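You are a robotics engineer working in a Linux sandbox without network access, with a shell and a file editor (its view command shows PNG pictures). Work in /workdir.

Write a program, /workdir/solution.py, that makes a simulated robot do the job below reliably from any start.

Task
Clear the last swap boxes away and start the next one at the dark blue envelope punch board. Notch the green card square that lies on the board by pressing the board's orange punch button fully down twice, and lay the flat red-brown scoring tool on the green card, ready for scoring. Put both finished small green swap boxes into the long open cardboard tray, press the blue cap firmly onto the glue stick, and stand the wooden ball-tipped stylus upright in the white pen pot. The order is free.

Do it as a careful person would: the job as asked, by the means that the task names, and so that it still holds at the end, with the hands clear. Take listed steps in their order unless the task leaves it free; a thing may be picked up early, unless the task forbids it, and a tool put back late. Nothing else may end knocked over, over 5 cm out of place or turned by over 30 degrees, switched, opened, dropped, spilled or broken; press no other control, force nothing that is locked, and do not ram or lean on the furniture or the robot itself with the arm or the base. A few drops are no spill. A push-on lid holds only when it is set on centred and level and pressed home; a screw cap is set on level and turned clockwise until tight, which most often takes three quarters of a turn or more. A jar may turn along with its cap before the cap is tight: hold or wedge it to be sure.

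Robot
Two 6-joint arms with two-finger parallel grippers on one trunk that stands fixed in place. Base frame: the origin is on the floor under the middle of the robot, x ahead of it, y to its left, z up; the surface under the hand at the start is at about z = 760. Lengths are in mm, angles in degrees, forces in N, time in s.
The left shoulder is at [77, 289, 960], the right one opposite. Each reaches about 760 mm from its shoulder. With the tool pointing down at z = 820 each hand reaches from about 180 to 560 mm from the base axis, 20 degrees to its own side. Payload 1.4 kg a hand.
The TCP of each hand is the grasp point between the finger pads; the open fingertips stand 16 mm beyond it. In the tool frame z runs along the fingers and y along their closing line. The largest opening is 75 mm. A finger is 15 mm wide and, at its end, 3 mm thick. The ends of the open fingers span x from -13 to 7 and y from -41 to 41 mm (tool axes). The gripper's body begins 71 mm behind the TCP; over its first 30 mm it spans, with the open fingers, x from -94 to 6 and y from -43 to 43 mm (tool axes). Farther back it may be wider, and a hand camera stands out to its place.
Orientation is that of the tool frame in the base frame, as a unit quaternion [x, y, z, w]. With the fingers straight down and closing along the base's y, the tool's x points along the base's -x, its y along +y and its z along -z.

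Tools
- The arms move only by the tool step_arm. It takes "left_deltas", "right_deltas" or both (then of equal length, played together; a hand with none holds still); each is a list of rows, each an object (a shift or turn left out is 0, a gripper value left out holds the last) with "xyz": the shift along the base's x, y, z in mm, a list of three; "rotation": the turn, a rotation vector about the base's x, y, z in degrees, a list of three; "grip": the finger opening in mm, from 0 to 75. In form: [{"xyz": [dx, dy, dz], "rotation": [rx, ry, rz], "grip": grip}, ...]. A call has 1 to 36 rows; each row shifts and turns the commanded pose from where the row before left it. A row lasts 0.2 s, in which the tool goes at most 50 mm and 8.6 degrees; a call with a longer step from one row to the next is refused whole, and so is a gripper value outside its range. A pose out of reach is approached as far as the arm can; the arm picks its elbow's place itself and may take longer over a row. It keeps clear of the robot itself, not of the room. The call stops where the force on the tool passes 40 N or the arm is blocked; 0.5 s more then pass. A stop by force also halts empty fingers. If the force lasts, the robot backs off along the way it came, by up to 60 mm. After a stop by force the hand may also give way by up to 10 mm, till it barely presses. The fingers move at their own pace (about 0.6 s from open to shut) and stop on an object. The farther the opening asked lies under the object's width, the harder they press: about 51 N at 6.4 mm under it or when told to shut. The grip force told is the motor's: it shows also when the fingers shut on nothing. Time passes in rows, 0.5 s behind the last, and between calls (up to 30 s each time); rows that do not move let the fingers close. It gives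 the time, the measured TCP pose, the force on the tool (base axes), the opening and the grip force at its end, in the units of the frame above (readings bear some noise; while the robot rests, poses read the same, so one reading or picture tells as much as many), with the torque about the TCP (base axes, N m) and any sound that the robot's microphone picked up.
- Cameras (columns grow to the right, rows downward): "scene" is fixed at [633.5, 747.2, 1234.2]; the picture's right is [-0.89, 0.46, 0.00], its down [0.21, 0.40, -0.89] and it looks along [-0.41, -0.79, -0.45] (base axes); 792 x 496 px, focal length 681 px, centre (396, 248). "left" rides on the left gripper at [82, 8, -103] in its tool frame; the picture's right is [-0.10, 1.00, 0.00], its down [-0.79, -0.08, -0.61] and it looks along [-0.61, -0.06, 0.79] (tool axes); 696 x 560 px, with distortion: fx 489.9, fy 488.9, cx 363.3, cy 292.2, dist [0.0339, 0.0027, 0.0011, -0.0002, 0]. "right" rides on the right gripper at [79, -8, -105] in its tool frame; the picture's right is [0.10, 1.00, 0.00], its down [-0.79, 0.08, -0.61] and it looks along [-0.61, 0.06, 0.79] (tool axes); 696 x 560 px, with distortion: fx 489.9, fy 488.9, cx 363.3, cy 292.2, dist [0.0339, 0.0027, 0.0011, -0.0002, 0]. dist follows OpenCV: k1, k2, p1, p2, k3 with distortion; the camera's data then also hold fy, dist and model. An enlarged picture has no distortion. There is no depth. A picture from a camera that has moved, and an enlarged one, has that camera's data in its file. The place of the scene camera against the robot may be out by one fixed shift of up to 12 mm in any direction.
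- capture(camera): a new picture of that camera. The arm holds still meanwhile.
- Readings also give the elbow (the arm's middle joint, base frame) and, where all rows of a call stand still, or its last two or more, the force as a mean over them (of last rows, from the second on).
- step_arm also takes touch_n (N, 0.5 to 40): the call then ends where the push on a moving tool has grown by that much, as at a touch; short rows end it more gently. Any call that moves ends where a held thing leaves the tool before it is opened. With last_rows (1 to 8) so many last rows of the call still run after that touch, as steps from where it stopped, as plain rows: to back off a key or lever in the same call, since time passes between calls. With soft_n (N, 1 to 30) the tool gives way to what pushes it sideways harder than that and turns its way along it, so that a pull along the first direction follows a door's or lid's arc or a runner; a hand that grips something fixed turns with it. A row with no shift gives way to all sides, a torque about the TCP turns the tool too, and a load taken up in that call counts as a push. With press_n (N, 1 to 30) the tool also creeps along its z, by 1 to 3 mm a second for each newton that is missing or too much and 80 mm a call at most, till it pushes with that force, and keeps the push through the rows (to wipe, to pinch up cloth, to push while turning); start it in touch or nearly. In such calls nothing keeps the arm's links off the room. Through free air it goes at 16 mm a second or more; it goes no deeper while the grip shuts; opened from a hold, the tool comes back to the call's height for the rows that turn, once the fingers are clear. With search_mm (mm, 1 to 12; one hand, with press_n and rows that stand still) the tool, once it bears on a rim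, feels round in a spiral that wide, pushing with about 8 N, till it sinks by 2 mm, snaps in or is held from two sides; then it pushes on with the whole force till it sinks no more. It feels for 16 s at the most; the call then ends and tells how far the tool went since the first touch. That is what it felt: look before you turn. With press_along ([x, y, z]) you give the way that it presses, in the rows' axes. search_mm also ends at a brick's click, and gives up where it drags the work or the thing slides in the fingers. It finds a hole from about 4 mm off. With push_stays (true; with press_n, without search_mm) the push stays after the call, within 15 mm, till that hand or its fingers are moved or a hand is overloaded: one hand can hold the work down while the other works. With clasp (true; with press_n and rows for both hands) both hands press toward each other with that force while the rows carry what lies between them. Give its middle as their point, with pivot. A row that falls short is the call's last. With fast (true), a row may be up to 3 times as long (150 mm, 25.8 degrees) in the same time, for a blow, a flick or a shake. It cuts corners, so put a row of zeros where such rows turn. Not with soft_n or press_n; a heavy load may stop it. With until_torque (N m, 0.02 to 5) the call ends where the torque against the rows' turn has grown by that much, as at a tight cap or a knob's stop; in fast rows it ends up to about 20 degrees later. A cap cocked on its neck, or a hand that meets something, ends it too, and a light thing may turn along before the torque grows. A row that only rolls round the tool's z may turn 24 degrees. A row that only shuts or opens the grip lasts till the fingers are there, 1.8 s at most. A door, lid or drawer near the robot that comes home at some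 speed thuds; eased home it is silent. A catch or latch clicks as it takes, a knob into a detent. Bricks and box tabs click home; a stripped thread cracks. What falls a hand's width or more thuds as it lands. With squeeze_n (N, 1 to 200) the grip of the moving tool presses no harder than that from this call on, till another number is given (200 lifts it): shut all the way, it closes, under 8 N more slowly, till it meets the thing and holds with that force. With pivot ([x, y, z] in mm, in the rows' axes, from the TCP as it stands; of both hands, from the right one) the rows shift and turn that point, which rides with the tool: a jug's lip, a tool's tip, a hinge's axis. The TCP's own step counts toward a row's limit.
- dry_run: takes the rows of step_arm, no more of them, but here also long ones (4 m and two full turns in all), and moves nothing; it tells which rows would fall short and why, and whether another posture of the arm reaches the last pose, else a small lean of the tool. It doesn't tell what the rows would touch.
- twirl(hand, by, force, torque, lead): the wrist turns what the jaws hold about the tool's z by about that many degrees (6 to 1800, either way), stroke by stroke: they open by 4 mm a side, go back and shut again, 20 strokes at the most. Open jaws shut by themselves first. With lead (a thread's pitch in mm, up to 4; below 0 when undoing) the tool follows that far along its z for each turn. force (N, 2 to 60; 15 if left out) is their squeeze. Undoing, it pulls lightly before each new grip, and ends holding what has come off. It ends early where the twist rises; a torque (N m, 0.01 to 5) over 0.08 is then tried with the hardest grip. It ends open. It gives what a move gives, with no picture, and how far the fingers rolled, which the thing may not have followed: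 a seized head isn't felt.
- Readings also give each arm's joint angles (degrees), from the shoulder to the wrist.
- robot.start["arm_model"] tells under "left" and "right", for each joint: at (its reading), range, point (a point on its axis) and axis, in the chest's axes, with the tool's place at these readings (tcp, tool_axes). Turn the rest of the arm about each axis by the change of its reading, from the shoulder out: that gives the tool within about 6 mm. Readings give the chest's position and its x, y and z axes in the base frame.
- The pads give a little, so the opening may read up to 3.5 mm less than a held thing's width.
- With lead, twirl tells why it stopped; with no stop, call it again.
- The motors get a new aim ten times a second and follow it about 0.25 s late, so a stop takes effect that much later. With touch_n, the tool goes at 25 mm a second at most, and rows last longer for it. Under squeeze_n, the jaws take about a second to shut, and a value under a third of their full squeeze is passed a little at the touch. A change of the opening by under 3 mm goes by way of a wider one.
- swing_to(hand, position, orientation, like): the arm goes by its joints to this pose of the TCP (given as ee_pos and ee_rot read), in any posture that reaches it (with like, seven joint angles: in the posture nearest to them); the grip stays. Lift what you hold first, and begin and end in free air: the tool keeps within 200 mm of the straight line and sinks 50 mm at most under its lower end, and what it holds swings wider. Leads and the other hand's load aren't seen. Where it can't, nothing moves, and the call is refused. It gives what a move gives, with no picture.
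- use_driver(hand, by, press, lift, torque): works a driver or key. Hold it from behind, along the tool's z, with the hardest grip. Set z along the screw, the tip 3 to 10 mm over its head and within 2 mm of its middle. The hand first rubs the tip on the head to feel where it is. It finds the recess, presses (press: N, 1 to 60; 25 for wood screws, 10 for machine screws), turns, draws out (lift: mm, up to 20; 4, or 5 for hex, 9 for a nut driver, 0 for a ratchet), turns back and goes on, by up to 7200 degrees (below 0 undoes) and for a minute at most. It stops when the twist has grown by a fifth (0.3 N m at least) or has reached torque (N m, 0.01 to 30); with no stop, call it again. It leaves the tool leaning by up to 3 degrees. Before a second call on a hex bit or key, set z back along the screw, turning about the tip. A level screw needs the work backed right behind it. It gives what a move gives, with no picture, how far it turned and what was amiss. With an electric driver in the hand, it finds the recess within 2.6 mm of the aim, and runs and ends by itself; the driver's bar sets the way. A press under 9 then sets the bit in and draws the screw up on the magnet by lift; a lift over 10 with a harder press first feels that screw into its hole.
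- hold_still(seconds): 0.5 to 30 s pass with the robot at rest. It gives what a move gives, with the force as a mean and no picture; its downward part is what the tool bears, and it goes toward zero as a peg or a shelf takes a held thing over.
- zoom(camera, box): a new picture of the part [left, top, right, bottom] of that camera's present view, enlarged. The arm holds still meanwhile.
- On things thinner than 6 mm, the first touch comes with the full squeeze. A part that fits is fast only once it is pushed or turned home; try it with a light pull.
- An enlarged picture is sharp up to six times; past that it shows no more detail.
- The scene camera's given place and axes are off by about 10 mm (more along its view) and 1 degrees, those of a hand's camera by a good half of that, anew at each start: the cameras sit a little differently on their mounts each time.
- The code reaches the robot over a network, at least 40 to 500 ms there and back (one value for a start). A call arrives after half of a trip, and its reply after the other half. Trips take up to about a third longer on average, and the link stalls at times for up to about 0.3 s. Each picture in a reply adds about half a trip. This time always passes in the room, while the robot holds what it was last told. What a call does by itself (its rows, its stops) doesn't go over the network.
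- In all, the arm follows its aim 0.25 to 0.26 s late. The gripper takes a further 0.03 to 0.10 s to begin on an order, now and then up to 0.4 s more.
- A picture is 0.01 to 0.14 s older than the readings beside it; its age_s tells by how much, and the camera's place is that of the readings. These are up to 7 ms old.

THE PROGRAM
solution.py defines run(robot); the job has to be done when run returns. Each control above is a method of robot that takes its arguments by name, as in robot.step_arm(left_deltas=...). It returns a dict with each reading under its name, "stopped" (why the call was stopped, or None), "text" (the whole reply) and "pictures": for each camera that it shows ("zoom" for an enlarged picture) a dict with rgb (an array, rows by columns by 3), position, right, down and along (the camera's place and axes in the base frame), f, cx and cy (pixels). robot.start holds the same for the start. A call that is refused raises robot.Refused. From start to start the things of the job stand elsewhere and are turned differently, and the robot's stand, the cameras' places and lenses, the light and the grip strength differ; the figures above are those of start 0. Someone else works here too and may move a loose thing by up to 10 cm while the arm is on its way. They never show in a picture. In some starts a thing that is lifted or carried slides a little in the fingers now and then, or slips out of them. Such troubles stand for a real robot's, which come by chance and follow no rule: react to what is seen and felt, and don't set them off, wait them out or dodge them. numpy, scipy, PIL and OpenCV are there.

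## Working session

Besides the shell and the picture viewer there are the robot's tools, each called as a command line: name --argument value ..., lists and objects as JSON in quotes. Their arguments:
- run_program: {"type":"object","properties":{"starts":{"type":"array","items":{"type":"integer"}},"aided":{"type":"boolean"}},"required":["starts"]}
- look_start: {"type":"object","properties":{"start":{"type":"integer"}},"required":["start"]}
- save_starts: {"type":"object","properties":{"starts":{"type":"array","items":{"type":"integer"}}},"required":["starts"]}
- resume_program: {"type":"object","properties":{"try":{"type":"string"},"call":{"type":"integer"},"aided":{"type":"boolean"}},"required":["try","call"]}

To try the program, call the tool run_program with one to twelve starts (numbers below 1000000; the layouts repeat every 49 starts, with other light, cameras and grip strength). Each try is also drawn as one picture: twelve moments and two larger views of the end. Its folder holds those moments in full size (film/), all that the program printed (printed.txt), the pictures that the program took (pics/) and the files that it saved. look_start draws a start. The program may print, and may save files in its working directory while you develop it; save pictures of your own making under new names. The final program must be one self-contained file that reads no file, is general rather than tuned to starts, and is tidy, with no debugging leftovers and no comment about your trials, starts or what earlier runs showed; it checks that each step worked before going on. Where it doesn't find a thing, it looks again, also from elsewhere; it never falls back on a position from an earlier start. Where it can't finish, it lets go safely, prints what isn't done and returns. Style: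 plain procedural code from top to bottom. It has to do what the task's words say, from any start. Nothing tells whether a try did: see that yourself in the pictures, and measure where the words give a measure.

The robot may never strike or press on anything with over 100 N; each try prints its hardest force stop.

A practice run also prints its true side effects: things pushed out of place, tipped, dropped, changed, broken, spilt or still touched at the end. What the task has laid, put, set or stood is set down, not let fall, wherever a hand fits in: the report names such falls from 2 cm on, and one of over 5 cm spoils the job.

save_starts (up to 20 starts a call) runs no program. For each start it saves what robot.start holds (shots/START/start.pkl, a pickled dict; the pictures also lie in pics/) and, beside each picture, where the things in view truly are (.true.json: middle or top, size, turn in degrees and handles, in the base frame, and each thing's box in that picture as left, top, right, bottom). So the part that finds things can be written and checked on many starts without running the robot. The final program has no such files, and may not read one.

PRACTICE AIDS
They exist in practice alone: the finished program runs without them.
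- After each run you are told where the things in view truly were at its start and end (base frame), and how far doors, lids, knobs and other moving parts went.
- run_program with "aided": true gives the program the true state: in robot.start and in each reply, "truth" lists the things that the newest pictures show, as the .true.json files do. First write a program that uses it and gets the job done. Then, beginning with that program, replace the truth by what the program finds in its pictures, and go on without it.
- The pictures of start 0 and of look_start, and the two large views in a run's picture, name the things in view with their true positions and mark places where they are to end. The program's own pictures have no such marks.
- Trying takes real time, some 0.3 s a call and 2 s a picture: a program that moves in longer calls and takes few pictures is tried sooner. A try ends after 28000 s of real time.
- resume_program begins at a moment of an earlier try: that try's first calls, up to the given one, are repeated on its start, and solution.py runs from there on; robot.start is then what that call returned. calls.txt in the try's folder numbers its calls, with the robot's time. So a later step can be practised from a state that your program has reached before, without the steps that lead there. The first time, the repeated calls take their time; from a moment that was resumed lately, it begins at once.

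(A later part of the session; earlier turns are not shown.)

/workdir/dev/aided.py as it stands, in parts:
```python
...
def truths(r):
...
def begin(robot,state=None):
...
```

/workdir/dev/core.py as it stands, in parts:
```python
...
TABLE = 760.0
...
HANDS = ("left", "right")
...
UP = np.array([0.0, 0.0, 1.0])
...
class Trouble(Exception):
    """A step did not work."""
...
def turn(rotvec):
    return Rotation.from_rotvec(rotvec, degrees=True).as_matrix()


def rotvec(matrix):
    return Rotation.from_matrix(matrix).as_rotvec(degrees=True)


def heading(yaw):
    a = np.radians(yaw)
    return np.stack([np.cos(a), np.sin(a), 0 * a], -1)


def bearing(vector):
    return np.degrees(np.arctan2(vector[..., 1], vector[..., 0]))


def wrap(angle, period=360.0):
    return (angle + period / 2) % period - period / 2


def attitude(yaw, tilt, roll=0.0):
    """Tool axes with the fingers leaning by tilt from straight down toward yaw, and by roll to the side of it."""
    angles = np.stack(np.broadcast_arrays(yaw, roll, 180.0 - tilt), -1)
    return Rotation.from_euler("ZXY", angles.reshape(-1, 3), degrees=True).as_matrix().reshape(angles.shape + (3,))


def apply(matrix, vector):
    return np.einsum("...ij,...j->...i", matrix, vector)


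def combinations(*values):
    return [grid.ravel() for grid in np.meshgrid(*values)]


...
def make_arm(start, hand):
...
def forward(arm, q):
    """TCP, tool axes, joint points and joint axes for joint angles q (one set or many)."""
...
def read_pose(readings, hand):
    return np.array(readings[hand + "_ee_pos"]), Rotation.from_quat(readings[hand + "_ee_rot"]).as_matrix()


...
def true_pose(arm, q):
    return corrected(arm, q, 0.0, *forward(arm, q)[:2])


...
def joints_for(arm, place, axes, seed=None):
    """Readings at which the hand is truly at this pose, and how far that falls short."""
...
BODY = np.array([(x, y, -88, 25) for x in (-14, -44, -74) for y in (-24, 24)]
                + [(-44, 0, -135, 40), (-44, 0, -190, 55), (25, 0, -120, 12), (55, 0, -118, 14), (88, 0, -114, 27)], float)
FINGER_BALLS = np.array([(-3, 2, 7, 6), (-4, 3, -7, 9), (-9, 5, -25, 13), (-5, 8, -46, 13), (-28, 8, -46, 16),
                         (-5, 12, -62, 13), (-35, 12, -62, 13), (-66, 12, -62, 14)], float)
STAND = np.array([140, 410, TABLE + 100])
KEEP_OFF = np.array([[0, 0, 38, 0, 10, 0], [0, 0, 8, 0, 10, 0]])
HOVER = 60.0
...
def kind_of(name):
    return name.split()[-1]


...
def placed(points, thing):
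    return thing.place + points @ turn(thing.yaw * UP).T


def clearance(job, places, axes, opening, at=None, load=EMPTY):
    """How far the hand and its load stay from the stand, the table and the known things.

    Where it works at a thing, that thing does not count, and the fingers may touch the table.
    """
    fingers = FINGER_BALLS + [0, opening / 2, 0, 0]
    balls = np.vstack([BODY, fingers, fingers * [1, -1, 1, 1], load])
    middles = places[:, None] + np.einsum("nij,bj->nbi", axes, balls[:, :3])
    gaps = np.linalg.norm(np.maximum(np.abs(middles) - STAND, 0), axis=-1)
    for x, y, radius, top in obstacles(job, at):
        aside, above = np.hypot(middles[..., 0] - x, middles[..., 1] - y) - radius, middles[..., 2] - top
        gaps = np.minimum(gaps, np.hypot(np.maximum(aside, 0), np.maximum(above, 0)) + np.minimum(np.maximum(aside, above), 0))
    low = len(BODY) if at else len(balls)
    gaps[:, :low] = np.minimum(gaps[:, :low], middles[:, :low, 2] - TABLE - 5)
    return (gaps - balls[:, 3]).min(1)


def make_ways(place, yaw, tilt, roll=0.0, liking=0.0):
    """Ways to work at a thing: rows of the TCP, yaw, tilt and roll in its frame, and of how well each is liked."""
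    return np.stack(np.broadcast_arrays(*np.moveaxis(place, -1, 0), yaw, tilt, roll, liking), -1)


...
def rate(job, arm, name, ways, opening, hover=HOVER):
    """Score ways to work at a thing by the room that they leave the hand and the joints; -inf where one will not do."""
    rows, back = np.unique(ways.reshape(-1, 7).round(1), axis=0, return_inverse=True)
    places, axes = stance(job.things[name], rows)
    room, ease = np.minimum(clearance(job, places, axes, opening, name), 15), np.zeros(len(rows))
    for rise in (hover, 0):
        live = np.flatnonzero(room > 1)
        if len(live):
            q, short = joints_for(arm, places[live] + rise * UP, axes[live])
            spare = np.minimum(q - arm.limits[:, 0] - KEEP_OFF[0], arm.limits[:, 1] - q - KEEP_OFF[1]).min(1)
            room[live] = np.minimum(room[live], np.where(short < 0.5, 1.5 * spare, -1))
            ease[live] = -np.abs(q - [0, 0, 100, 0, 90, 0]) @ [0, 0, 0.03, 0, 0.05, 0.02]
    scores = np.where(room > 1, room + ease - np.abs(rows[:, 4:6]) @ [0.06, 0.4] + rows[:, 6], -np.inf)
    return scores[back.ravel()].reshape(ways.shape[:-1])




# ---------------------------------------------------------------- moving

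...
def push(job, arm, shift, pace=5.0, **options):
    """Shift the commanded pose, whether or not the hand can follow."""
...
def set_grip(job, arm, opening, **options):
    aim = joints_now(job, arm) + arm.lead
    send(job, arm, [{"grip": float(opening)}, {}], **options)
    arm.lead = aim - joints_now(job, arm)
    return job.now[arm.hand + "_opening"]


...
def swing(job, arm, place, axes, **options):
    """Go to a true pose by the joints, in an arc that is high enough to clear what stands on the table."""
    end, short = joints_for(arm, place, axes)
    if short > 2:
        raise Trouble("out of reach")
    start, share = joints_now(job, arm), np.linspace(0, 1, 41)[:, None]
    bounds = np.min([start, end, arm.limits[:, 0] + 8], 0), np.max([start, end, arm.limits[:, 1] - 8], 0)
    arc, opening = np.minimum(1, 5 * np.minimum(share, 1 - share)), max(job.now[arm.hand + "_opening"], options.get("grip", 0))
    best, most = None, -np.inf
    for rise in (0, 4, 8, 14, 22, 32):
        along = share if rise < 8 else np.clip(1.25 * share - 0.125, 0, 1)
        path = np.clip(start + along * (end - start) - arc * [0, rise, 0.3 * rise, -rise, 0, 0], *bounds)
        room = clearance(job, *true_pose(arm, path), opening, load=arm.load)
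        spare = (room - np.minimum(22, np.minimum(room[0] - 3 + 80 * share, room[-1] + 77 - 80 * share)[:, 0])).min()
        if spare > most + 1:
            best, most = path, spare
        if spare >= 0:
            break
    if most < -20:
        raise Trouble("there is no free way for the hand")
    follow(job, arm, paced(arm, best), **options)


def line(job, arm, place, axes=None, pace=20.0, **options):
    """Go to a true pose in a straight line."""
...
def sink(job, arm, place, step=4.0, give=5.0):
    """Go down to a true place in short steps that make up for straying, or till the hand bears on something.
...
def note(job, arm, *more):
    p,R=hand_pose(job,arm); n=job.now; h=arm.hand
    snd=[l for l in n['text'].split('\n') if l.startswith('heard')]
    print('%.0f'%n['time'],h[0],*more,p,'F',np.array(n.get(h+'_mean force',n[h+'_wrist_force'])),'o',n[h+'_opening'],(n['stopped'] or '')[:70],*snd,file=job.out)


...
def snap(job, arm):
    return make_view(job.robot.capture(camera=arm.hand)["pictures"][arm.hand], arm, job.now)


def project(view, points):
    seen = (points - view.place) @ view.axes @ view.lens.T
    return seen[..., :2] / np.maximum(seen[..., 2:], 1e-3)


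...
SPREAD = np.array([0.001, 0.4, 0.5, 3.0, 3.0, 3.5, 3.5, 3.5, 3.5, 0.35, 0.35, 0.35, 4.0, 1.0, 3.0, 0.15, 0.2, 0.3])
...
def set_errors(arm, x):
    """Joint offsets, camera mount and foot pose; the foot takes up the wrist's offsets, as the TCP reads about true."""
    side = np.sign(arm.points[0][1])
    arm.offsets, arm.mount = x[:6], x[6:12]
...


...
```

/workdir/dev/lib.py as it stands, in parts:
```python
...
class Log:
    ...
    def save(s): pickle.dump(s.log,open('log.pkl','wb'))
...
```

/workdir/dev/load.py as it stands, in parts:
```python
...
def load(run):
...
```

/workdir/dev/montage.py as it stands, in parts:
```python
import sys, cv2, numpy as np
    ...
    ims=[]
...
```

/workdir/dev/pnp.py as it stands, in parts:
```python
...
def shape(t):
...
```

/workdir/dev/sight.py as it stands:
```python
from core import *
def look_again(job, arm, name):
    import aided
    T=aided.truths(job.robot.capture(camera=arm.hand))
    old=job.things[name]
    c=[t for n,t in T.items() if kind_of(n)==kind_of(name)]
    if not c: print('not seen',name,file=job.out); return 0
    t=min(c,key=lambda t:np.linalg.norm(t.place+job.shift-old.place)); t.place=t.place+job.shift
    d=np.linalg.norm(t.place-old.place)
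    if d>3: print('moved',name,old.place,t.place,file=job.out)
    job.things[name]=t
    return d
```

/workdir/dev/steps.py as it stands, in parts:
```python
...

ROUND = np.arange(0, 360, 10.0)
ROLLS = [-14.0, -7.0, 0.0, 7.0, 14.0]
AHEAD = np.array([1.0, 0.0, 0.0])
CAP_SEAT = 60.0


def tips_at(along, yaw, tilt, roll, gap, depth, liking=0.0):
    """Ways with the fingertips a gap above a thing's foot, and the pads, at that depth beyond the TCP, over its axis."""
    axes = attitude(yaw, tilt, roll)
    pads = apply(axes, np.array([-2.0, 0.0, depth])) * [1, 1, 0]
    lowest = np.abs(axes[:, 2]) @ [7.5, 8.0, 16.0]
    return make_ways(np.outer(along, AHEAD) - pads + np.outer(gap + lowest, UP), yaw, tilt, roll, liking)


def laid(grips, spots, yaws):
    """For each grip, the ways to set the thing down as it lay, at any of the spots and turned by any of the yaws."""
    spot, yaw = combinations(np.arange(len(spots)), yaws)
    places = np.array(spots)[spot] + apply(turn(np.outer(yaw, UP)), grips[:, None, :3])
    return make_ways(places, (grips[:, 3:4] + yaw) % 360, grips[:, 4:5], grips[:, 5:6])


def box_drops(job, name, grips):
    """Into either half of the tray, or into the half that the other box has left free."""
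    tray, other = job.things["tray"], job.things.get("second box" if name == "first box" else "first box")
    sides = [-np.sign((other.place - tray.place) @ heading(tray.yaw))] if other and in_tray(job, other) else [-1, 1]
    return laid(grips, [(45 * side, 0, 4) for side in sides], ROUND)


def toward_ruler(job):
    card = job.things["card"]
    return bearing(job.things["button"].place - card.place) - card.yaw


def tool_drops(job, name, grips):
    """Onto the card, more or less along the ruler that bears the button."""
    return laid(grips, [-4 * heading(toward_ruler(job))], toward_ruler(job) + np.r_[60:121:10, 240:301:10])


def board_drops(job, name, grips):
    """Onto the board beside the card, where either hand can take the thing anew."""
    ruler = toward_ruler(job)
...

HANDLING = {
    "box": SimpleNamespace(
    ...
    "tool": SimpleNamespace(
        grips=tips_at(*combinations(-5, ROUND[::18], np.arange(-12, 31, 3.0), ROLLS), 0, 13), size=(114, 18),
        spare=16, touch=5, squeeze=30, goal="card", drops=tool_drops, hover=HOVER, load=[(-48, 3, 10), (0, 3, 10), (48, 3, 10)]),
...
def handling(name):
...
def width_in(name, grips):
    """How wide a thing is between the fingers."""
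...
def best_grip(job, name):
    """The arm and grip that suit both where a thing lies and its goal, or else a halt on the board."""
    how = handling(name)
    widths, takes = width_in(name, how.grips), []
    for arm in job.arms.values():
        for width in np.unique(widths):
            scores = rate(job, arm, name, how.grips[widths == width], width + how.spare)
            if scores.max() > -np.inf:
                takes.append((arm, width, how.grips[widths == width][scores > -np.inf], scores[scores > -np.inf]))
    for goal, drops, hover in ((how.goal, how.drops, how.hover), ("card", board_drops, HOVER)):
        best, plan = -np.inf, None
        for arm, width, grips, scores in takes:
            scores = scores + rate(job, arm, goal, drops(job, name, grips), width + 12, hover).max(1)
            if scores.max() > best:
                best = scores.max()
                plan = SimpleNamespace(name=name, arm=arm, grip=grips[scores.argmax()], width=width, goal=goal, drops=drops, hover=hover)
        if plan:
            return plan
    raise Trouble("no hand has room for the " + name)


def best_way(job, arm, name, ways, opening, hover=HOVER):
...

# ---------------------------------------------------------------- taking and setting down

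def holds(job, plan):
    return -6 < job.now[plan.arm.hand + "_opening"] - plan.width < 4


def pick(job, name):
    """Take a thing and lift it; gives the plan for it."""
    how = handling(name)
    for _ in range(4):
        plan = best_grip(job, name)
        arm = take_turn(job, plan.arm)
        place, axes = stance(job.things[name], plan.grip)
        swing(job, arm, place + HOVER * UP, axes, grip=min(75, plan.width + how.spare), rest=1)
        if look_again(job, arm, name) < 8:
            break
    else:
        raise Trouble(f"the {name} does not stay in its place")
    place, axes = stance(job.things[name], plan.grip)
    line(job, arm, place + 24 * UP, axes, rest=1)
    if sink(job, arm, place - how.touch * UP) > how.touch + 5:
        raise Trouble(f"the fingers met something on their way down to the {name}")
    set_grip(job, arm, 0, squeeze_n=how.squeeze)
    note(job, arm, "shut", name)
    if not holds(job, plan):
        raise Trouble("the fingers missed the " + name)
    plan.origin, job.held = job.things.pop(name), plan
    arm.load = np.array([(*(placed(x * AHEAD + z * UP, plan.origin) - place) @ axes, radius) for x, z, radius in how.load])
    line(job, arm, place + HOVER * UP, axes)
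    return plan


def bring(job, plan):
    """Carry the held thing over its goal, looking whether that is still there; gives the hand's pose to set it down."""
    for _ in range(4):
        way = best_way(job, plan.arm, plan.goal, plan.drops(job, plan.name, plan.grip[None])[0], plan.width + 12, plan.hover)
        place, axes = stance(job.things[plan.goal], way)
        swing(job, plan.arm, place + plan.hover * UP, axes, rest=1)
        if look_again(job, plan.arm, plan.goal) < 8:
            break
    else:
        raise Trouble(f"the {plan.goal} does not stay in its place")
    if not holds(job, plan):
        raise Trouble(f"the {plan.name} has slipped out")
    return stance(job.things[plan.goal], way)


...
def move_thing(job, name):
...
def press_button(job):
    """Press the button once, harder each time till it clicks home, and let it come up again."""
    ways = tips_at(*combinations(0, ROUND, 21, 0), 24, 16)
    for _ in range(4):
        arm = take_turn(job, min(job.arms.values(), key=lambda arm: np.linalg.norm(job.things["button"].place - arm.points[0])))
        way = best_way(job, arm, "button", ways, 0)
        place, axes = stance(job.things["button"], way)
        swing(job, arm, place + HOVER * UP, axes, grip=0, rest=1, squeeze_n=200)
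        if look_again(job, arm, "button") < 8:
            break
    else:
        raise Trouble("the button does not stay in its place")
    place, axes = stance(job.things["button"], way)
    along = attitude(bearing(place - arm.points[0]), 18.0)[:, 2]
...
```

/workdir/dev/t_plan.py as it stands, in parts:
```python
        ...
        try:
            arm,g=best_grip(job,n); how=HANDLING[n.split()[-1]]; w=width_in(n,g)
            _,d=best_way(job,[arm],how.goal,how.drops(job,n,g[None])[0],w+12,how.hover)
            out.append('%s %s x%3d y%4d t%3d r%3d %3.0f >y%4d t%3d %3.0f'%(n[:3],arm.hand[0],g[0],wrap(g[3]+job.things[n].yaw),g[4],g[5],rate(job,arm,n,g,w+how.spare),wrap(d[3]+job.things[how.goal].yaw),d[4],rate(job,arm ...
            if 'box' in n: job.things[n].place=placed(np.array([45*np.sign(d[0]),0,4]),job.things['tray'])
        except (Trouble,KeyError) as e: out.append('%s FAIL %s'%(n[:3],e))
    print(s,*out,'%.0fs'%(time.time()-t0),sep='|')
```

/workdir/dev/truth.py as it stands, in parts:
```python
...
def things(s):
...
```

```bash
cd /workdir; cat > solution.py <<'E'
import sys; sys.path.insert(0,'/workdir/dev')
from aided import *
import re,time
def run(robot):
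    job=begin(robot,'/workdir/runs/009_start34/state.pkl'); arm=job.arms['right']; R=[]
    swing(job,arm,np.array([330,-250,950.]),attitude(15.,0.))
    p0,A0=read_pose(job.now,'right'); t0=time.time()
    for y,z in ((-130,776),(-130,836),(-230,776)):
      for yaw in range(-90,151,30):
        for tilt in (-20,0,20,40):
            A=attitude(float(yaw),float(tilt)); p=np.array([330,y,z]); rv=rotvec(A@A0.T)
            rows=[{'xyz':((p-p0)*[1,1,0]/3).tolist(),'rotation':(rv/3).tolist()}]*3+[{'xyz':[0,0,z-p0[2]]}]+[{'xyz':[-8,0,0]}]*25
            try: r=robot.dry_run(right_deltas=rows)
            except robot.Refused as e: r={'text':str(e)}
            R.append((y,z,yaw,tilt,r['text']))
    print(time.time()-t0,R[5],R[17],r.keys(),file=job.out)
    pickle.dump(R,open('dry.pkl','wb'))
E
```

```text
(no output)
```

resume_program --try "009_start34" --call 35

```text
start 34: the program ran to its end; ended at 73 s after 109 calls; force stops 0; side effects: none; picture: runs/022_start34/film.png
truly, at the start (base frame, mm): orange punch button middle [399.0, 50.0, 787.0], slid to -0.0 (shut 0.0, open 8.0); swap box middle [549.0, 215.0, 773.0], turned -90.0 degrees; cardboard tray top [296.0, 332.0, 764.0], turned -174.0 degrees; swap box middle [549.0, 125.0, 773.0], turned -90.0 degrees; glue stick middle [549.0, 15.0, 804.0], turned -90.0 degrees; scoring tool middle [213.0, -185.0, 763.0], turned -96.0 degrees; card square middle [335.0, 50.0, 768.0]; ball stylus middle [444.0, -280.0, 764.0], turned 44.0 degrees; pen pot top [362.0, -179.0, 764.0], turned -97.0 degrees; pen pot middle [362.0, -179.0, 809.0], turned -97.0 degrees; envelope punch board middle [341.0, 49.0, 771.0], turned -90.0 degrees; cardboard tray middle [296.0, 332.0, 774.0],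 turned -174.0 degrees; glue stick cap middle [550.0, -70.0, 778.0], turned -90.0 degrees; circle punch lever middle [547.0, -276.0, 802.0], turned to -0.0 degrees (shut 0.0, open 7.0); circle punch middle [553.0, -275.0, 775.0], turned -86.0 degrees; heart punch lever middle [554.0, -385.0, 803.0], turned to -0.0 degrees (shut 0.0, open 7.0)
truly, at the end (base frame, mm): orange punch button middle [399.0, 50.0, 787.0], slid to -0.0 (shut 0.0, open 8.0); swap box middle [549.0, 215.0, 773.0], turned -90.0 degrees; cardboard tray top [296.0, 332.0, 764.0], turned -174.0 degrees; swap box middle [549.0, 125.0, 773.0], turned -90.0 degrees; glue stick middle [549.0, 15.0, 804.0], turned -90.0 degrees; scoring tool middle [213.0, -185.0, 763.0], turned -96.0 degrees; card square middle [335.0, 50.0, 768.0]; ball stylus middle [444.0, -280.0, 764.0], turned 44.0 degrees; pen pot top [362.0, -179.0, 764.0], turned -97.0 degrees; pen pot middle [362.0, -179.0, 809.0], turned -97.0 degrees; cardboard tray middle [296.0, 332.0, 774.0], turned -174.0 degrees; circle punch lever middle [547.0, -276.0, 802.0], turned to -0.0 degrees (shut 0.0, open 7.0); circle punch middle [553.0, -275.0, 775.0], turned -86.0 degrees; heart punch lever middle [554.0, -385.0, 803.0], turned to -0.0 degrees (shut 0.0, open 7.0); heart punch middle [558.0, -385.0, 775.0], turned -95.0 degrees; glue stick cap middle [550.0, -70.0, 778.0], turned -90.0 degrees
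truly, parts that move: orange punch button slides from 0 (shut) to 8 (open) mm: -0 at the start, -0 to -0 on the way, -0 at the end; circle punch lever turns from 0 (shut) to 7 (open) degrees: -0 at the start, -0 to -0 on the way, -0 at the end; heart punch lever turns from 0 (shut) to 7 (open) degrees: -0 at the start, -0 to -0 on the way, -0 at the end; flower embosser lever turns from 0 (shut) to 7 (open) degrees: -0 at the start, -0 to -0 on the way, -0 at the end
```

```bash
cd /workdir; cat $(ls -d runs/* | tail -1)/out.txt | cut -c1-2500
```

```text
74.20348858833313 (-130, 776, -60, 0, "right hand would fall short: row 19, 20, 21, 22, 23, 24, 25, 26, 27, 28, 29 (row 19: the arm would meet the robot's body; short by 7.0 mm and 0.0 degrees; no clear posture reaches the last pose from here)") (-130, 776, 30, 0, "right hand would fall short: row 21, 22, 23, 24, 25, 26, 27, 28, 29 (row 21: the arm would meet the robot's body; short by 4.0 mm and 0.0 degrees; no clear posture reaches the last pose from here)") dict_keys(['stopped', 'text', 'right hand would fall short', 'pictures'])
```

```bash
cd /workdir; cat > dev/t_dry.py <<'E'
import sys,pickle,re; sys.path.insert(0,'/workdir/dev')
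from core import *
np.set_printoptions(precision=0,suppress=True,linewidth=200)
R=pickle.load(open('runs/022_start34/dry.pkl','rb')); st=pickle.load(open('shots/34/start.pkl','rb'))
job=SimpleNamespace(arms={h:make_arm(st,h) for h in HANDS},things={},clutter=[])
last=None
for y,z,yaw,tilt,t in R:
    if (y,z,yaw)!=last: print('\n',y,z,'%4d'%yaw,end=': '); last=(y,z,yaw)
    m=re.search(r'\(row (\d+): (.*?); short by ([\d.]+)',t)
    if not m: print('%-22s'%'free',end=''); continue
    row=int(m[1]); x=330-8*(row-4)+float(m[3])
    if row<=4 or 'body' not in m[2]: print('%-22s'%(m[2][:8]+' %d'%(x if row>4 else -row)),end=''); continue
    c=clearance(job,np.array([[x,y,z]]),attitude(float(yaw),float(tilt))[None],75.,'x')[0]
    print('%-22s'%('x%d c%d'%(x,c)),end='')
E
python3 dev/t_dry.py
```

```text
 -130 776  -90: x224 c20              joint 6  290          joint 6  -3           joint 4  -3           
 -130 776  -60: x207 c24              x217 c17              x247 c19              joint 6  272          
 -130 776  -30: x184 c18              x196 c3               x289 c16              x306 c14              
 -130 776    0: joint 4  -3           x168 c3               x300 c11              x319 c11              
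 -130 776   30: joint 4  -3           x198 c3               x280 c7               x297 c8               
 -130 776   60: joint 4  -3           x219 c19              x229 c1               x239 c1               
 -130 776   90: x224 c20              x224 c20              x224 c20              x225 c14              
 -130 776  120: x270 c31              x261 c31              x248 c30              x225 c14              
 -130 776  150: x288 c24              x272 c31              joint 6  -3           joint 4  -3           
 -130 836  -90: x222 c20              joint 6  289          joint 6  -3           joint 4  -3           
 -130 836  -60: x202 c20              x206 c20              x211 c20              joint 6  272          
 -130 836  -30: x191 c25              x190 c23              x198 c20              x278 c-9              
 -130 836    0: joint 4  -3           x167 c22              x176 c19              x300 c-6              
 -130 836   30: joint 4  -3           x191 c24              x199 c20              x278 c-9              
 -130 836   60: joint 4  -3           x206 c20              x212 c21              x227 c-9              
 -130 836   90: x225 c23              x210 c14              x211 c15              x215 c19              
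 -130 836  120: x267 c30              x223 c20              x212 c22              x206 c20              
 -130 836  150: x283 c30              x219 c22              joint 6  -3           joint 4  -3           
 -230 776  -90: x224 c20              x224 c20              joint 6  226          joint 4, -3           
 -230 776  -60: x207 c24              x217 c17              x247 c19              x258 c14              
 -230 776  -30: x184 c18              x196 c3               x289 c16              x306 c14              
 -230 776    0: x161 c8               x186 c-2              x300 c11              x319 c11              
 -230 776   30: x185 c17              x198 c-15             x280 c7               x297 c8               
 -230 776   60: x209 c26              x219 c19              x229 c1               x239 c1               
 -230 776   90: x224 c20              x224 c20              x224 c20              x225 c14              
 -230 776  120: x270 c31              x261 c31              x248 c30              joint 4, -3           
 -230 776  150: joint 6  -4           joint 6  -3           joint 6  -3           joint 4  -3           
```

```bash
cd /workdir; cat > dev/t_dry2.py <<'E'
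import sys,pickle,re; sys.path.insert(0,'/workdir/dev')
from core import *
np.set_printoptions(precision=0,suppress=True,linewidth=200)
R=pickle.load(open('runs/022_start34/dry.pkl','rb')); D=[]
for y,z,yaw,tilt,t in R:
    m=re.search(r'\(row (\d+): (.*?); short by ([\d.]+)',t)
    if m and int(m[1])>4 and 'body' in m[2] and (y==-130): D.append((330-8*(int(m[1])-4)+float(m[3]),y,z,yaw,tilt))
D=np.array(D); A=attitude(D[:,3],D[:,4])
def balls(p): return np.array([(p[0],p[1],p[2],p[3]),(p[0],-p[1],p[2],p[3]),(p[4],p[5],p[6],p[7]),(p[4],-p[5],p[6],p[7]),(p[8],0,p[9],p[10]),(-3,40,p[11],p[12]),(-3,-40,p[11],p[12]),(-44,0,p[13],p[14])])
def f(p):
    B=balls(p); M=D[:,None,:3]+np.einsum('nij,bj->nbi',A,B[:,:3])
    return (np.linalg.norm(np.maximum(np.abs(M)-[p[15],410,p[16]],0),axis=-1)-B[:,3]).min(1)
p0=np.array([-85,45,-70,30,0,45,-70,35,88,-114,35,0,30,-135,60,140,855.])
r=least_squares(lambda p:np.r_[f(p),0.1*(p-p0)],p0); print(balls(r.x),r.x[15:]); print(f(r.x))
E
python3 dev/t_dry2.py
```

```text
[[ -76.   31.  -53.   41.]
 [ -76.  -31.  -53.   41.]
 [  -3.   51.  -68.   22.]
 [  -3.  -51.  -68.   22.]
 [ 101.    0. -118.   15.]
 [  -3.   40.  -18.   22.]
 [  -3.  -40.  -18.   22.]
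 [ -44.    0. -135.   60.]] [153. 847.]
[-1.  2.  0. 12. -3. -1.  5.  5. -4. -2. -2.  1. -3. -4.  2. -5. -6. -1. -1. -1. -0.  4.  2.  0. -3.  1. -4. -1. -2. -1.  1.  5. -1.  2. -0. -3. -1. -0.  0.  3. -0. -1.  2. -0.  2. -3. -2.  1.  3.
  1.  5.  2. -2.  1.]
```

```bash
cd /workdir; python3 - <<'E'
s=open('/workdir/dev/core.py').read()
s=s.replace("STAND = np.array([140, 410, TABLE + 100])\n",'''STAND = np.array([153.0, 420.0, 847.0])
STAND_BALLS = np.array([(x, side * y, z, radius) for side in (-1, 1) for x, y, z, radius in (
    (-76, 31, -53, 46), (-3, 51, -68, 27), (-3, 30, -18, 27), (101, 0, -118, 21), (-44, 0, -135, 65))], float)
''')
s=s.replace('''    gaps = np.linalg.norm(np.maximum(np.abs(middles) - STAND, 0), axis=-1)
''','''    gaps = np.full(middles.shape[:2], np.inf)
''').replace("stay from the stand, the table and","stay from the table and")
s=s.replace('''def make_ways''','''def off_stand(arm, q):
    """How far the hand is from where the robot halts it before its own stand."""
    places, axes = forward(arm, q)[:2]
    middles = places[:, None] + np.einsum("nij,bj->nbi", axes, STAND_BALLS[:, :3])
    return (np.linalg.norm(np.maximum(np.abs(middles) - STAND, 0), axis=-1) - STAND_BALLS[:, 3]).min(1)


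def make_ways''')
s=s.replace('''            room[live] = np.minimum(room[live], np.where(short < 0.5, 1.5 * spare, -1))
''','''            room[live] = np.min([room[live], np.where(short < 0.5, 1.5 * spare, -1), 1.5 * off_stand(arm, q) + 1], 0)
''')
s=s.replace("room = clearance(job, *true_pose(arm, path), opening, load=arm.load)","room = np.minimum(clearance(job, *true_pose(arm, path), opening, load=arm.load), 3 * off_stand(arm, path) + 5)")
open('/workdir/dev/core.py','w').write(s)
s=open('/workdir/dev/steps.py').read()
s=s.replace("ROLLS = [-14.0, -7.0, 0.0, 7.0, 14.0]","ROLLS = [-21.0, -14.0, -7.0, 0.0, 7.0, 14.0, 21.0]")
s=s.replace("grips=tips_at(*combinations(-5, ROUND[::18], np.arange(-12, 31, 3.0), ROLLS), 0, 13), size","grips=tool_grips(), size")
s=s.replace('''HANDLING = {''','''def tool_grips():
    along, yaw, tilt, roll = combinations([-28.0, -5.0, 15.0], [0.0, 180.0], np.arange(-15, 36, 5.0), ROLLS)
    return tips_at(along, yaw, tilt, roll, 0, 13, -0.15 * np.abs(along + 5))


HANDLING = {''')
open('/workdir/dev/steps.py','w').write(s)
s=open('dev/t_plan.py').read()
s=s.replace("arm,g=best_grip(job,n); how=HANDLING[n.split()[-1]]; w=width_in(n,g)","P=best_grip(job,n); arm,g,w=P.arm,P.grip,P.width; how=SimpleNamespace(**{**vars(handling(n)),**vars(P)})").replace("_,d=best_way(job,[arm],","d=best_way(job,arm,")
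s=s.replace("out.append('%s %s x","if how.drops is board_drops or rate(job,arm,n,g,w+how.spare)<float(os.environ.get('B',99)): out.append('RELAY '*(how.drops is board_drops)+'%s %s x").replace("    print(s,*out","    if out: print(s,*out")
open('dev/t_plan.py','w').write(s)
E
B=5 python3 dev/t_plan.py 2
```

```text
9|sty r x-42 y -85 t-24 r 21 -11 >y  10 t 56   6|11s
13|sty r x 28 y  21 t-18 r 21   0 >y  22 t 52   1|11s
20|cap l x -2 y -20 t 45 r  0   4 >y -20 t 45  11|12s
33|sty r x-48 y  -7 t 42 r 14  -3 >y 128 t-38   5|9s
34|too l x-12 y -96 t 25 r-21   2 >y -60 t 25   3|10s
38|sty r x-35 y  35 t 12 r 21  -4 >y  -6 t 82 -15|10s
```

```bash
cd /workdir; python3 - <<'E'
s=open('/workdir/dev/steps.py').read()
s=s.replace('''    set_grip(job, arm, 0, squeeze_n=how.squeeze)
''','''    if how.touch and plan.grip[5]:
        set_grip(job, arm, plan.width + 5)
        push(job, arm, -3 * UP)
    set_grip(job, arm, 0, squeeze_n=how.squeeze)
''')
open('/workdir/dev/steps.py','w').write(s)
E
cat > solution.py <<'E'
import sys; sys.path.insert(0,'/workdir/dev')
from aided import *
def run(robot):
    job=begin(robot,'/workdir/runs/009_start34/state.pkl')
    move_thing(job,'tool')
    plan=pick(job,'cap'); arm=plan.arm; print(plan.grip,file=job.out)
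    p,ax=bring(job,plan)
    line(job,arm,p+36*UP,ax,rest=1); sink(job,arm,p+25*UP); note(job,arm,p+25*UP)
    v=snap(job,arm); c=project(v,job.things['stick'].place+78*UP); print(c,file=job.out)
    job.robot.zoom(camera=arm.hand,box=[int(c[0]-110),int(c[1]-110),int(c[0]+110),int(c[1]+110)])
    pickle.dump((job.arms,job.things,job.shift),open('state.pkl','wb')); pickle.dump((plan,p,ax),open('plan.pkl','wb'))
    job.robot.save()
E
```

```text
(no output)
```

resume_program --try "009_start34" --call 35 --aided true

```text
start 34: the program crashed; ended at 83 s after 13 calls; force stops 0; side effects: scoring tool is still touched; picture: runs/023_start34/film.png
truly, at the start (base frame, mm): orange punch button middle [399.0, 50.0, 787.0], slid to -0.0 (shut 0.0, open 8.0); swap box middle [549.0, 215.0, 773.0], turned -90.0 degrees; cardboard tray top [296.0, 332.0, 764.0], turned -174.0 degrees; swap box middle [549.0, 125.0, 773.0], turned -90.0 degrees; glue stick middle [549.0, 15.0, 804.0], turned -90.0 degrees; scoring tool middle [213.0, -185.0, 763.0], turned -96.0 degrees; card square middle [335.0, 50.0, 768.0]; ball stylus middle [444.0, -280.0, 764.0], turned 44.0 degrees; pen pot top [362.0, -179.0, 764.0], turned -97.0 degrees; pen pot middle [362.0, -179.0, 809.0], turned -97.0 degrees; envelope punch board middle [341.0, 49.0, 771.0], turned -90.0 degrees; cardboard tray middle [296.0, 332.0, 774.0], turned -174.0 degrees; glue stick cap middle [550.0, -70.0, 778.0], turned -90.0 degrees; circle punch lever middle [547.0, -276.0, 802.0], turned to -0.0 degrees (shut 0.0, open 7.0); circle punch middle [553.0, -275.0, 775.0], turned -86.0 degrees; heart punch lever middle [554.0, -385.0, 803.0], turned to -0.0 degrees (shut 0.0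, open 7.0)
truly, at the end (base frame, mm): orange punch button middle [399.0, 50.0, 787.0], slid to -0.0 (shut 0.0, open 8.0); swap box middle [549.0, 215.0, 773.0], turned -90.0 degrees; cardboard tray top [296.0, 332.0, 764.0], turned -174.0 degrees; swap box middle [549.0, 125.0, 773.0], turned -90.0 degrees; glue stick middle [549.0, 15.0, 804.0], turned -90.0 degrees; scoring tool middle [210.0, -185.0, 763.0], turned -96.0 degrees; card square middle [335.0, 50.0, 768.0]; ball stylus middle [444.0, -280.0, 764.0], turned 44.0 degrees; pen pot top [362.0, -179.0, 764.0], turned -97.0 degrees; pen pot middle [362.0, -179.0, 809.0], turned -97.0 degrees; envelope punch board middle [341.0, 49.0, 771.0], turned -90.0 degrees; circle punch lever middle [547.0, -276.0, 802.0], turned to -0.0 degrees (shut 0.0, open 7.0); glue stick cap middle [550.0, -70.0, 778.0], turned -90.0 degrees; heart punch lever middle [554.0, -385.0, 803.0], turned to -0.0 degrees (shut 0.0, open 7.0); circle punch middle [553.0, -275.0, 775.0], turned -86.0 degrees; flower embosser lever middle [563.0, -501.0, 808.0], turned to -0.0 degrees (shut 0.0, open 7.0)
truly, parts that move: orange punch button slides from 0 (shut) to 8 (open) mm: -0 at the start, -0 to -0 on the way, -0 at the end; circle punch lever turns from 0 (shut) to 7 (open) degrees: -0 at the start, -0 to -0 on the way, -0 at the end; heart punch lever turns from 0 (shut) to 7 (open) degrees: -0 at the start, -0 to -0 on the way, -0 at the end; flower embosser lever turns from 0 (shut) to 7 (open) degrees: -0 at the start, -0 to -0 on the way, -0 at the end
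Traceback (most recent call last):
  File "solution.py", line 5, in run
    move_thing(job,'tool')
    ~~~~~~~~~~^^^^^^^^^^^^
  File "/workdir/dev/steps.py", line 203, in move_thing
    plan = pick(job, name)
  File "/workdir/dev/steps.py", line 162, in pick
    raise Trouble("the fingers missed the " + name)
core.Trouble: the fingers missed the tool
```

```bash
cd /workdir; R=$(ls -d runs/* | tail -1); cat $R/out.txt; ls $R/pics; python3 dev/montage.py view/m1.png 3 0.62 $R/pics/*.png; cat $R/pics/*zoom.json | head -c 700
```

```text
83 l shut tool [ 216.9 -177.1  779.8] F [-1.7  3.3  4. ] o 0.9 
048_left.json
048_left.pngcat: 'runs/023_start34/pics/*zoom.json': No such file or directory
```

View /workdir/view/m1.png

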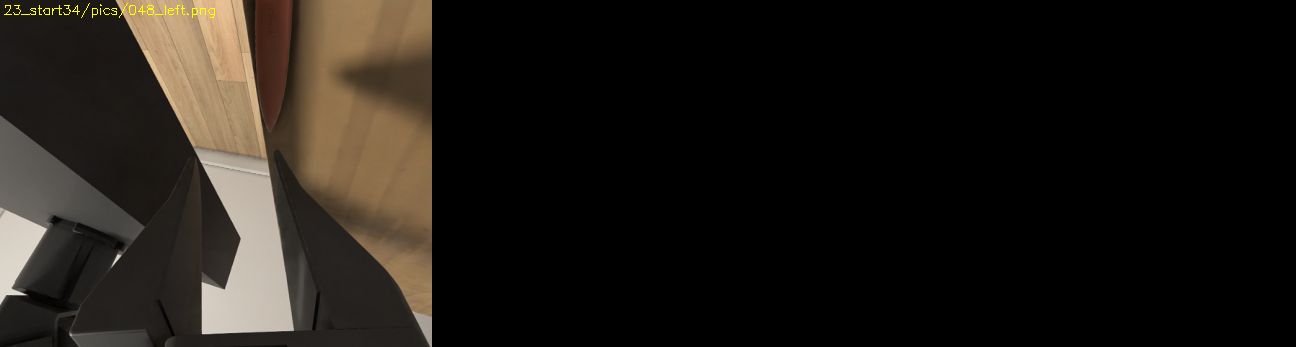

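```bash
cd /workdir; python3 - <<'E'
s=open('/workdir/dev/core.py').read()
s=s.replace('''    fingers = FINGER_BALLS + [0, opening / 2, 0, 0]
    balls = np.vstack([BODY, fingers, fingers * [1, -1, 1, 1], load])
    middles = places[:, None] + np.einsum("nij,bj->nbi", axes, balls[:, :3])
''','''    balls = np.vstack([BODY, FINGER_BALLS, FINGER_BALLS * [1, -1, 1, 1], load])
    slides = np.repeat([0, 0.5, -0.5, 0], [len(BODY), len(FINGER_BALLS), len(FINGER_BALLS), len(load)])
    middles = places[:, None] + np.einsum("nij,bj->nbi", axes, balls[:, :3])
    middles += slides[:, None] * (np.reshape(opening, (-1, 1)) * axes[:, :, 1])[:, None]
''')
a=s.index('def make_ways'); b=s.index('# ---------------------------------------------------------------- moving')
s=s[:a]+'''YAW, TILT, ROLL, ASIDE, OPENING, LIKING = range(3, 9)


def make_ways(place, yaw, tilt, roll, aside, opening, liking):
    """Ways to work at a thing, as rows: the TCP and attitude in its frame, a shift to the side, the opening, a liking."""
    return np.stack(np.broadcast_arrays(*np.moveaxis(place, -1, 0), yaw, tilt, roll, aside, opening, liking), -1)


def stance(thing, ways):
    place = placed(ways[..., :3] + ways[..., ASIDE, None] * heading(ways[..., YAW] + 90), thing)
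    return place, attitude(thing.yaw + ways[..., YAW], ways[..., TILT], ways[..., ROLL])


def rate(job, arm, name, ways, hover):
    """Score ways to work at a thing by the room that they leave the hand and the joints; -inf where one will not do."""
    rows, back = np.unique(ways.reshape(-1, ways.shape[-1]).round(1), axis=0, return_inverse=True)
    places, axes = stance(job.things[name], rows)
    room, ease = np.minimum(clearance(job, places, axes, rows[:, OPENING], name), 15), np.zeros(len(rows))
    for rise in (hover, 0):
        live = np.flatnonzero(room > 1)
        if len(live):
            q, short = joints_for(arm, places[live] + rise * UP, axes[live])
            spare = np.minimum(q - arm.limits[:, 0] - KEEP_OFF[0], arm.limits[:, 1] - q - KEEP_OFF[1]).min(1)
            room[live] = np.min([room[live], np.where(short < 0.5, 1.5 * spare, -1), 1.5 * off_stand(arm, q) + 1], 0)
            ease[live] = -np.abs(q - [0, 0, 100, 0, 90, 0]) @ [0, 0, 0.03, 0, 0.05, 0.02]
    scores = np.where(room > 1, room + ease - np.abs(rows[:, TILT:OPENING]) @ [0.06, 0.5, 0.35] + rows[:, LIKING], -np.inf)
    return scores[back.ravel()].reshape(ways.shape[:-1])


'''+s[b:]
open('/workdir/dev/core.py','w').write(s)
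s=open('/workdir/dev/steps.py').read()
a=s.index('ROUND = '); b=s.index('# ---------------------------------------------------------------- taking and')
s=s[:a]+'''ROUND = np.arange(0, 360, 10.0)
AHEAD = np.array([1.0, 0.0, 0.0])
CAP_SEAT = 60.0
SPARE, LOOSE = 16.0, 12.0


def tips_at(along, yaw, tilt, roll, aside, width, gap, depth, liking=0.0):
    """Grips with the fingertips a gap above a thing's foot, and the pads, at that depth beyond the TCP, over its axis."""
    axes = attitude(yaw, tilt, roll)
    pads = apply(axes, np.array([-2.0, 0.0, depth])) * [1, 1, 0]
    place = np.outer(along, AHEAD) - pads + np.outer(gap + np.abs(axes[:, 2]) @ [7.5, 10.0, 16.0], UP)
    return make_ways(place, yaw, tilt, roll, aside, width + SPARE + 2 * np.abs(aside), liking)


def width_in(grips):
    """How wide the thing is between the fingers."""
    return grips[..., OPENING] - SPARE - 2 * np.abs(grips[..., ASIDE])


def box_grips():
    yaw, tilt = combinations(ROUND[::9], np.arange(0, 46, 3.0))
    return tips_at(0 * yaw, yaw, tilt, 0, 0, np.where(yaw % 180, 54, 36), 4, 9)


def cap_grips():
    return tips_at(*combinations(0, ROUND, np.arange(0, 49, 3.0)), 0, 0, 25.5, 9, 7)


def stylus_grips():
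    along, *rest = combinations([-40, 0, 27], [0, 180], np.arange(-24, 43, 6.0), [-14, -7, 0, 7, 14], [-14, -7, 0, 7, 14])
    return tips_at(along, *rest, 7, 0, 11, -3.0 * (along > 0))


def tool_grips():
    along, *rest = combinations([-28, -5, 15], [0, 180], np.arange(-15, 36, 5.0), [-5, 0, 5], [-20, -10, 0, 10, 20])
    return tips_at(along, *rest, 18, 0, 13, -0.15 * np.abs(along + 5))


def laid(grips, spots, yaws):
    """For each grip, the ways to set the thing down as it lay, at any of the spots and turned by any of the yaws."""
    spot, yaw = combinations(np.arange(len(spots)), yaws)
    grips = grips[:, None]
    places = np.array(spots)[spot] + apply(turn(np.outer(yaw, UP)), grips[..., :3])
    return make_ways(places, (grips[..., YAW] + yaw) % 360, grips[..., TILT], grips[..., ROLL], 0, width_in(grips) + LOOSE, 0)


def box_drops(job, name, grips):
    """Into either half of the tray, or into the half that the other box has left free."""
    tray, other = job.things["tray"], job.things.get("second box" if name == "first box" else "first box")
    sides = [-np.sign((other.place - tray.place) @ heading(tray.yaw))] if other and in_tray(job, other) else [-1, 1]
    return laid(grips, [(45 * side, 0, 4) for side in sides], ROUND)


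def cap_drops(job, name, grips):
    return laid(grips, [CAP_SEAT * UP], ROUND)


def stylus_drops(job, name, grips):
    """With the free end near the middle of the pot's floor, and the held end leaning a little away from the hand."""
    end = np.where(grips[:, :1] > 15, -1, 1)
    foot = apply(np.swapaxes(attitude(*grips[:, YAW:ASIDE].T), 1, 2), 54 * end * AHEAD + 4.5 * UP - grips[:, :3]) * [1, 0, 1]
    yaw, lean, gap = combinations(ROUND[::2], [10.0, 20.0], [2.0, 9.0, 15.0])
    forwards = end * np.cos(np.radians(grips[:, YAW, None]))
    tilt = grips[:, TILT, None] - (90 - lean) * forwards
    spot = np.outer(4 + gap, UP) + (0.5 * lean * forwards)[..., None] * heading(yaw)
    return make_ways(spot - apply(attitude(yaw, tilt), foot.round()[:, None]), yaw, tilt, 0, 0, 7 + LOOSE, -0.3 * (lean + gap))


def toward_ruler(job):
    card = job.things["card"]
    return bearing(job.things["button"].place - card.place) - card.yaw


def tool_drops(job, name, grips):
    """Onto the card, more or less along the ruler that bears the button."""
    return laid(grips, [-4 * heading(toward_ruler(job))], toward_ruler(job) + np.r_[60:121:10, 240:301:10])


def board_drops(job, name, grips):
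    """Onto the board beside the card, where either hand can take the thing anew."""
    ruler = toward_ruler(job)
    return laid(grips, [90 * heading(ruler + side) - 12 * heading(ruler) for side in (-90, 90)], ruler + np.r_[-40:41:20, 140:221:20])


HANDLING = {
    "box": SimpleNamespace(grips=box_grips(), touch=0, squeeze=20, goal="tray", drops=box_drops, hover=HOVER,
                           load=[(0, 10, 33)]),
    "cap": SimpleNamespace(grips=cap_grips(), touch=0, squeeze=40, goal="stick", drops=cap_drops, hover=45,
                           load=[(0, 14, 19)]),
    "stylus": SimpleNamespace(grips=stylus_grips(), touch=5, squeeze=30, goal="pot", drops=stylus_drops, hover=115,
                              load=[(-50, 4, 6), (0, 4, 6), (50, 4, 6)]),
    "tool": SimpleNamespace(grips=tool_grips(), touch=5, squeeze=30, goal="card", drops=tool_drops, hover=HOVER,
                            load=[(-48, 3, 10), (0, 3, 10), (48, 3, 10)]),
}


def in_tray(job, thing):
    tray = job.things["tray"]
    return (np.abs((thing.place - tray.place) @ turn(tray.yaw * UP))[:2] < [90, 60]).all()


def best_grip(job, name):
    """The arm and grip that suit both where a thing lies and its goal, or else a halt on the board."""
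    how = HANDLING[kind_of(name)]
    takes = [(arm, rate(job, arm, name, how.grips, HOVER)) for arm in job.arms.values()]
    for goal, drops, hover in ((how.goal, how.drops, how.hover), ("card", board_drops, HOVER)):
        best, plan = -np.inf, None
        for arm, scores in takes:
            good = np.argsort(-scores)[:min(400, np.isfinite(scores).sum())]
            if len(good):
                scores = scores[good] + rate(job, arm, goal, drops(job, name, how.grips[good]), hover).max(1)
                if scores.max() > best:
                    best, grip = scores.max(), how.grips[good[scores.argmax()]]
                    plan = SimpleNamespace(name=name, arm=arm, grip=grip, goal=goal, drops=drops, hover=hover)
        if plan:
            return plan
    raise Trouble("no hand has room for the " + name)


def best_way(job, arm, name, ways, hover):
    scores = rate(job, arm, name, ways, hover)
    if scores.max() == -np.inf:
        raise Trouble("the hand has no room at the " + name)
    return ways[scores.argmax()]


'''+s[b:]
s=s.replace("plan.width < 4","width_in(plan.grip) < 4").replace("how = handling(name)","how = HANDLING[kind_of(name)]")
s=s.replace("grip=min(75, plan.width + how.spare)","grip=plan.grip[OPENING]").replace("plan.grip[5]","plan.grip[ROLL]").replace("plan.width + 5","width_in(plan.grip) + 6")
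s=s.replace("[0], plan.width + 12, plan.hover)","[0], plan.hover)").replace("plan.width + 12","width_in(plan.grip) + LOOSE")
s=s.replace("tips_at(*combinations(0, ROUND, 21, 0), 24, 16)","tips_at(*combinations(0, ROUND, 21), 0, 0, -SPARE, 24, 16)").replace('ways, 0)','ways, HOVER)')
s=s.replace("    arm.load = np.array([(*(placed(x * AHEAD + z * UP, plan.origin) - place) @ axes, radius) for x, z, radius in how.load])\n","    arm.load = np.array([(*(placed(x * AHEAD + z * UP, plan.origin) - place) @ axes * [1, 0, 1], radius) for x, z, radius in how.load])\n")
open('/workdir/dev/steps.py','w').write(s)
E
cat > dev/t_plan.py <<'E'
import os,sys,pickle,time; sys.path.insert(0,'/workdir/dev')
from steps import *
from truth import things
from aided import truths
rng=np.random.default_rng(int(sys.argv[1]))
for s in map(int,sys.argv[2:]) if sys.argv[2:] else range(39):
    st=pickle.load(open(f'/workdir/shots/{s}/start.pkl','rb')); job=SimpleNamespace(arms={h:make_arm(st,h) for h in HANDS})
    job.things=truths({'truth':things(s)}); job.clutter=job.things.pop('clutter')
    for a in job.arms.values(): set_errors(a,rng.normal(size=18)*SPREAD)
    out=[]; t0=time.time()
    for n in os.environ.get('N','first box,second box,cap,stylus,tool').split(','):
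        try:
            P=best_grip(job,n); arm,g=P.arm,P.grip
            d=best_way(job,arm,P.goal,P.drops(job,n,g[None])[0],P.hover); sc=rate(job,arm,n,g,HOVER)
            if P.drops is board_drops or sc<float(os.environ.get('B',99)): out.append('RELAY '*(P.drops is board_drops)+'%s %s x%3d y%4d t%3d r%3d a%3d %3.0f >y%4d t%3d %3.0f'%(n[:3],arm.hand[0],g[0],wrap(g[3]+job.things[n].yaw),g[4],g[5],g[6],sc,wrap(d[3]+job.things[P.goal].yaw),d[4],rate(job,arm,P.goal,d,P.hover)))
            if 'box' in n: job.things[n].place=placed(np.array([45*np.sign(d[0]),0,4]),job.things['tray'])
        except (Trouble,KeyError) as e: out.append('%s FAIL %s'%(n[:3],e))
    if out: print(s,*out,'%.0fs'%(time.time()-t0),sep='|')
E
N=stylus,tool B=8 python3 dev/t_plan.py 2 3 8 9 13 14 22 27 31 33 34 38
```

```text
3|sty r x-42 y  -5 t-24 r  0 a-14   7 >y  12 t 56   6|10s
9|sty r x-36 y -85 t  6 r 14 a -7 -10 >y  10 t 76  -3|6s
14|too r x 23 y  63 t 30 r  0 a  0   7 >y  60 t 30  12|7s
27|sty r x 35 y  -9 t 36 r  0 a  0   8 >y-101 t-34  -1|8s
33|sty r x-48 y  -7 t 42 r 14 a  0  -5 >y -72 t-38   5|4s
34|too l x-11 y -96 t 20 r  0 a 20   5 >y -60 t 20  12|6s
38|sty r x-35 y  35 t 12 r 14 a -7  -8 >y  -6 t 82 -15|6s
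```

resume_program --try "009_start34" --call 35 --aided true

```text
start 34: the program ran to its end; ended at 129 s after 44 calls; force stops 0; side effects: glue stick cap is still touched; picture: runs/024_start34/film.png
truly, at the start (base frame, mm): orange punch button middle [399.0, 50.0, 787.0], slid to -0.0 (shut 0.0, open 8.0); swap box middle [549.0, 215.0, 773.0], turned -90.0 degrees; cardboard tray top [296.0, 332.0, 764.0], turned -174.0 degrees; swap box middle [549.0, 125.0, 773.0], turned -90.0 degrees; glue stick middle [549.0, 15.0, 804.0], turned -90.0 degrees; scoring tool middle [213.0, -185.0, 763.0], turned -96.0 degrees; card square middle [335.0, 50.0, 768.0]; ball stylus middle [444.0, -280.0, 764.0], turned 44.0 degrees; pen pot top [362.0, -179.0, 764.0], turned -97.0 degrees; pen pot middle [362.0, -179.0, 809.0], turned -97.0 degrees; envelope punch board middle [341.0, 49.0, 771.0], turned -90.0 degrees; cardboard tray middle [296.0, 332.0, 774.0], turned -174.0 degrees; glue stick cap middle [550.0, -70.0, 778.0], turned -90.0 degrees; circle punch lever middle [547.0, -276.0, 802.0], turned to -0.0 degrees (shut 0.0, open 7.0); circle punch middle [553.0, -275.0, 775.0], turned -86.0 degrees; heart punch lever middle [554.0, -385.0, 803.0], turned to -0.0 degrees (shut 0.0, open 7.0)
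truly, at the end (base frame, mm): orange punch button middle [399.0, 50.0, 787.0], slid to -0.0 (shut 0.0, open 8.0); swap box middle [549.0, 215.0, 773.0], turned -90.0 degrees; cardboard tray top [296.0, 332.0, 764.0], turned -174.0 degrees; swap box middle [549.0, 125.0, 773.0], turned -90.0 degrees; glue stick middle [549.0, 15.0, 804.0], turned -90.0 degrees; scoring tool middle [338.0, 50.0, 771.0], turned -59.0 degrees; card square middle [341.0, 51.0, 768.0]; ball stylus middle [444.0, -280.0, 764.0], turned 44.0 degrees; pen pot top [362.0, -179.0, 764.0], turned -97.0 degrees; glue stick cap middle [549.0, 16.0, 865.0], turned -70.0 degrees; grid paper pad middle [649.0, 35.0, 762.0], turned -86.0 degrees; envelope punch board middle [341.0, 49.0, 771.0], turned -90.0 degrees; web address sign middle [760.0, 50.0, 764.0]; cardboard tray middle [296.0, 332.0, 774.0], turned -174.0 degrees; pen pot middle [362.0, -179.0, 809.0], turned -97.0 degrees; circle punch lever middle [547.0, -276.0, 802.0], turned to -0.0 degrees (shut 0.0, open 7.0)
truly, parts that move: orange punch button slides from 0 (shut) to 8 (open) mm: -0 at the start, -0 to -0 on the way, -0 at the end; circle punch lever turns from 0 (shut) to 7 (open) degrees: -0 at the start, -0 to -0 on the way, -0 at the end; heart punch lever turns from 0 (shut) to 7 (open) degrees: -0 at the start, -0 to -0 on the way, -0 at the end; flower embosser lever turns from 0 (shut) to 7 (open) degrees: -0 at the start, -0 to -0 on the way, -0 at the end
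```

```bash
cd /workdir; R=$(ls -d runs/* | tail -1); cat $R/out.txt; ls $R/pics; python3 dev/montage.py view/m1.png 3 0.62 $R/pics/*.png; cat $R/pics/*zoom.json | head -c 700
```

```text
84 l shut tool [ 230.6 -178.3  777.4] F [-0.1  0.2  4.6] o 16.4 
95 l down 1.4311999920618064 [324.2  60.1 786.6] F [0.5 1.6 2.5] o 16.4 
120 r shut cap [540.9 -71.4 787.8] F [-1.2 -0.3  1.4] o 24.5 
[  1.   -5.4  26.5 100.   33.    0.    0.   41.5   0. ]
128 r [541.3  12.2 875.5] [541.3  12.3 875.8] F [6.7 4.  0.9] o 24.5 
[369.1 206.8]
048_left.json
048_left.png
065_left.json
065_left.png
077_right.json
077_right.png
092_right.json
092_right.png
097_right.json
097_right.png
098_zoom.json
098_zoom.png
{"position": [440.1, -49.9, 926.0], "right": [-0.591, 0.8037, -0.0684], "down": [0.1672, 0.205, 0.9644], "along": [0.7892, 0.5586, -0.2555], "f": 1253.7, "cx": 333.4, "cy": 500.9, "age_s": 0.056}
```

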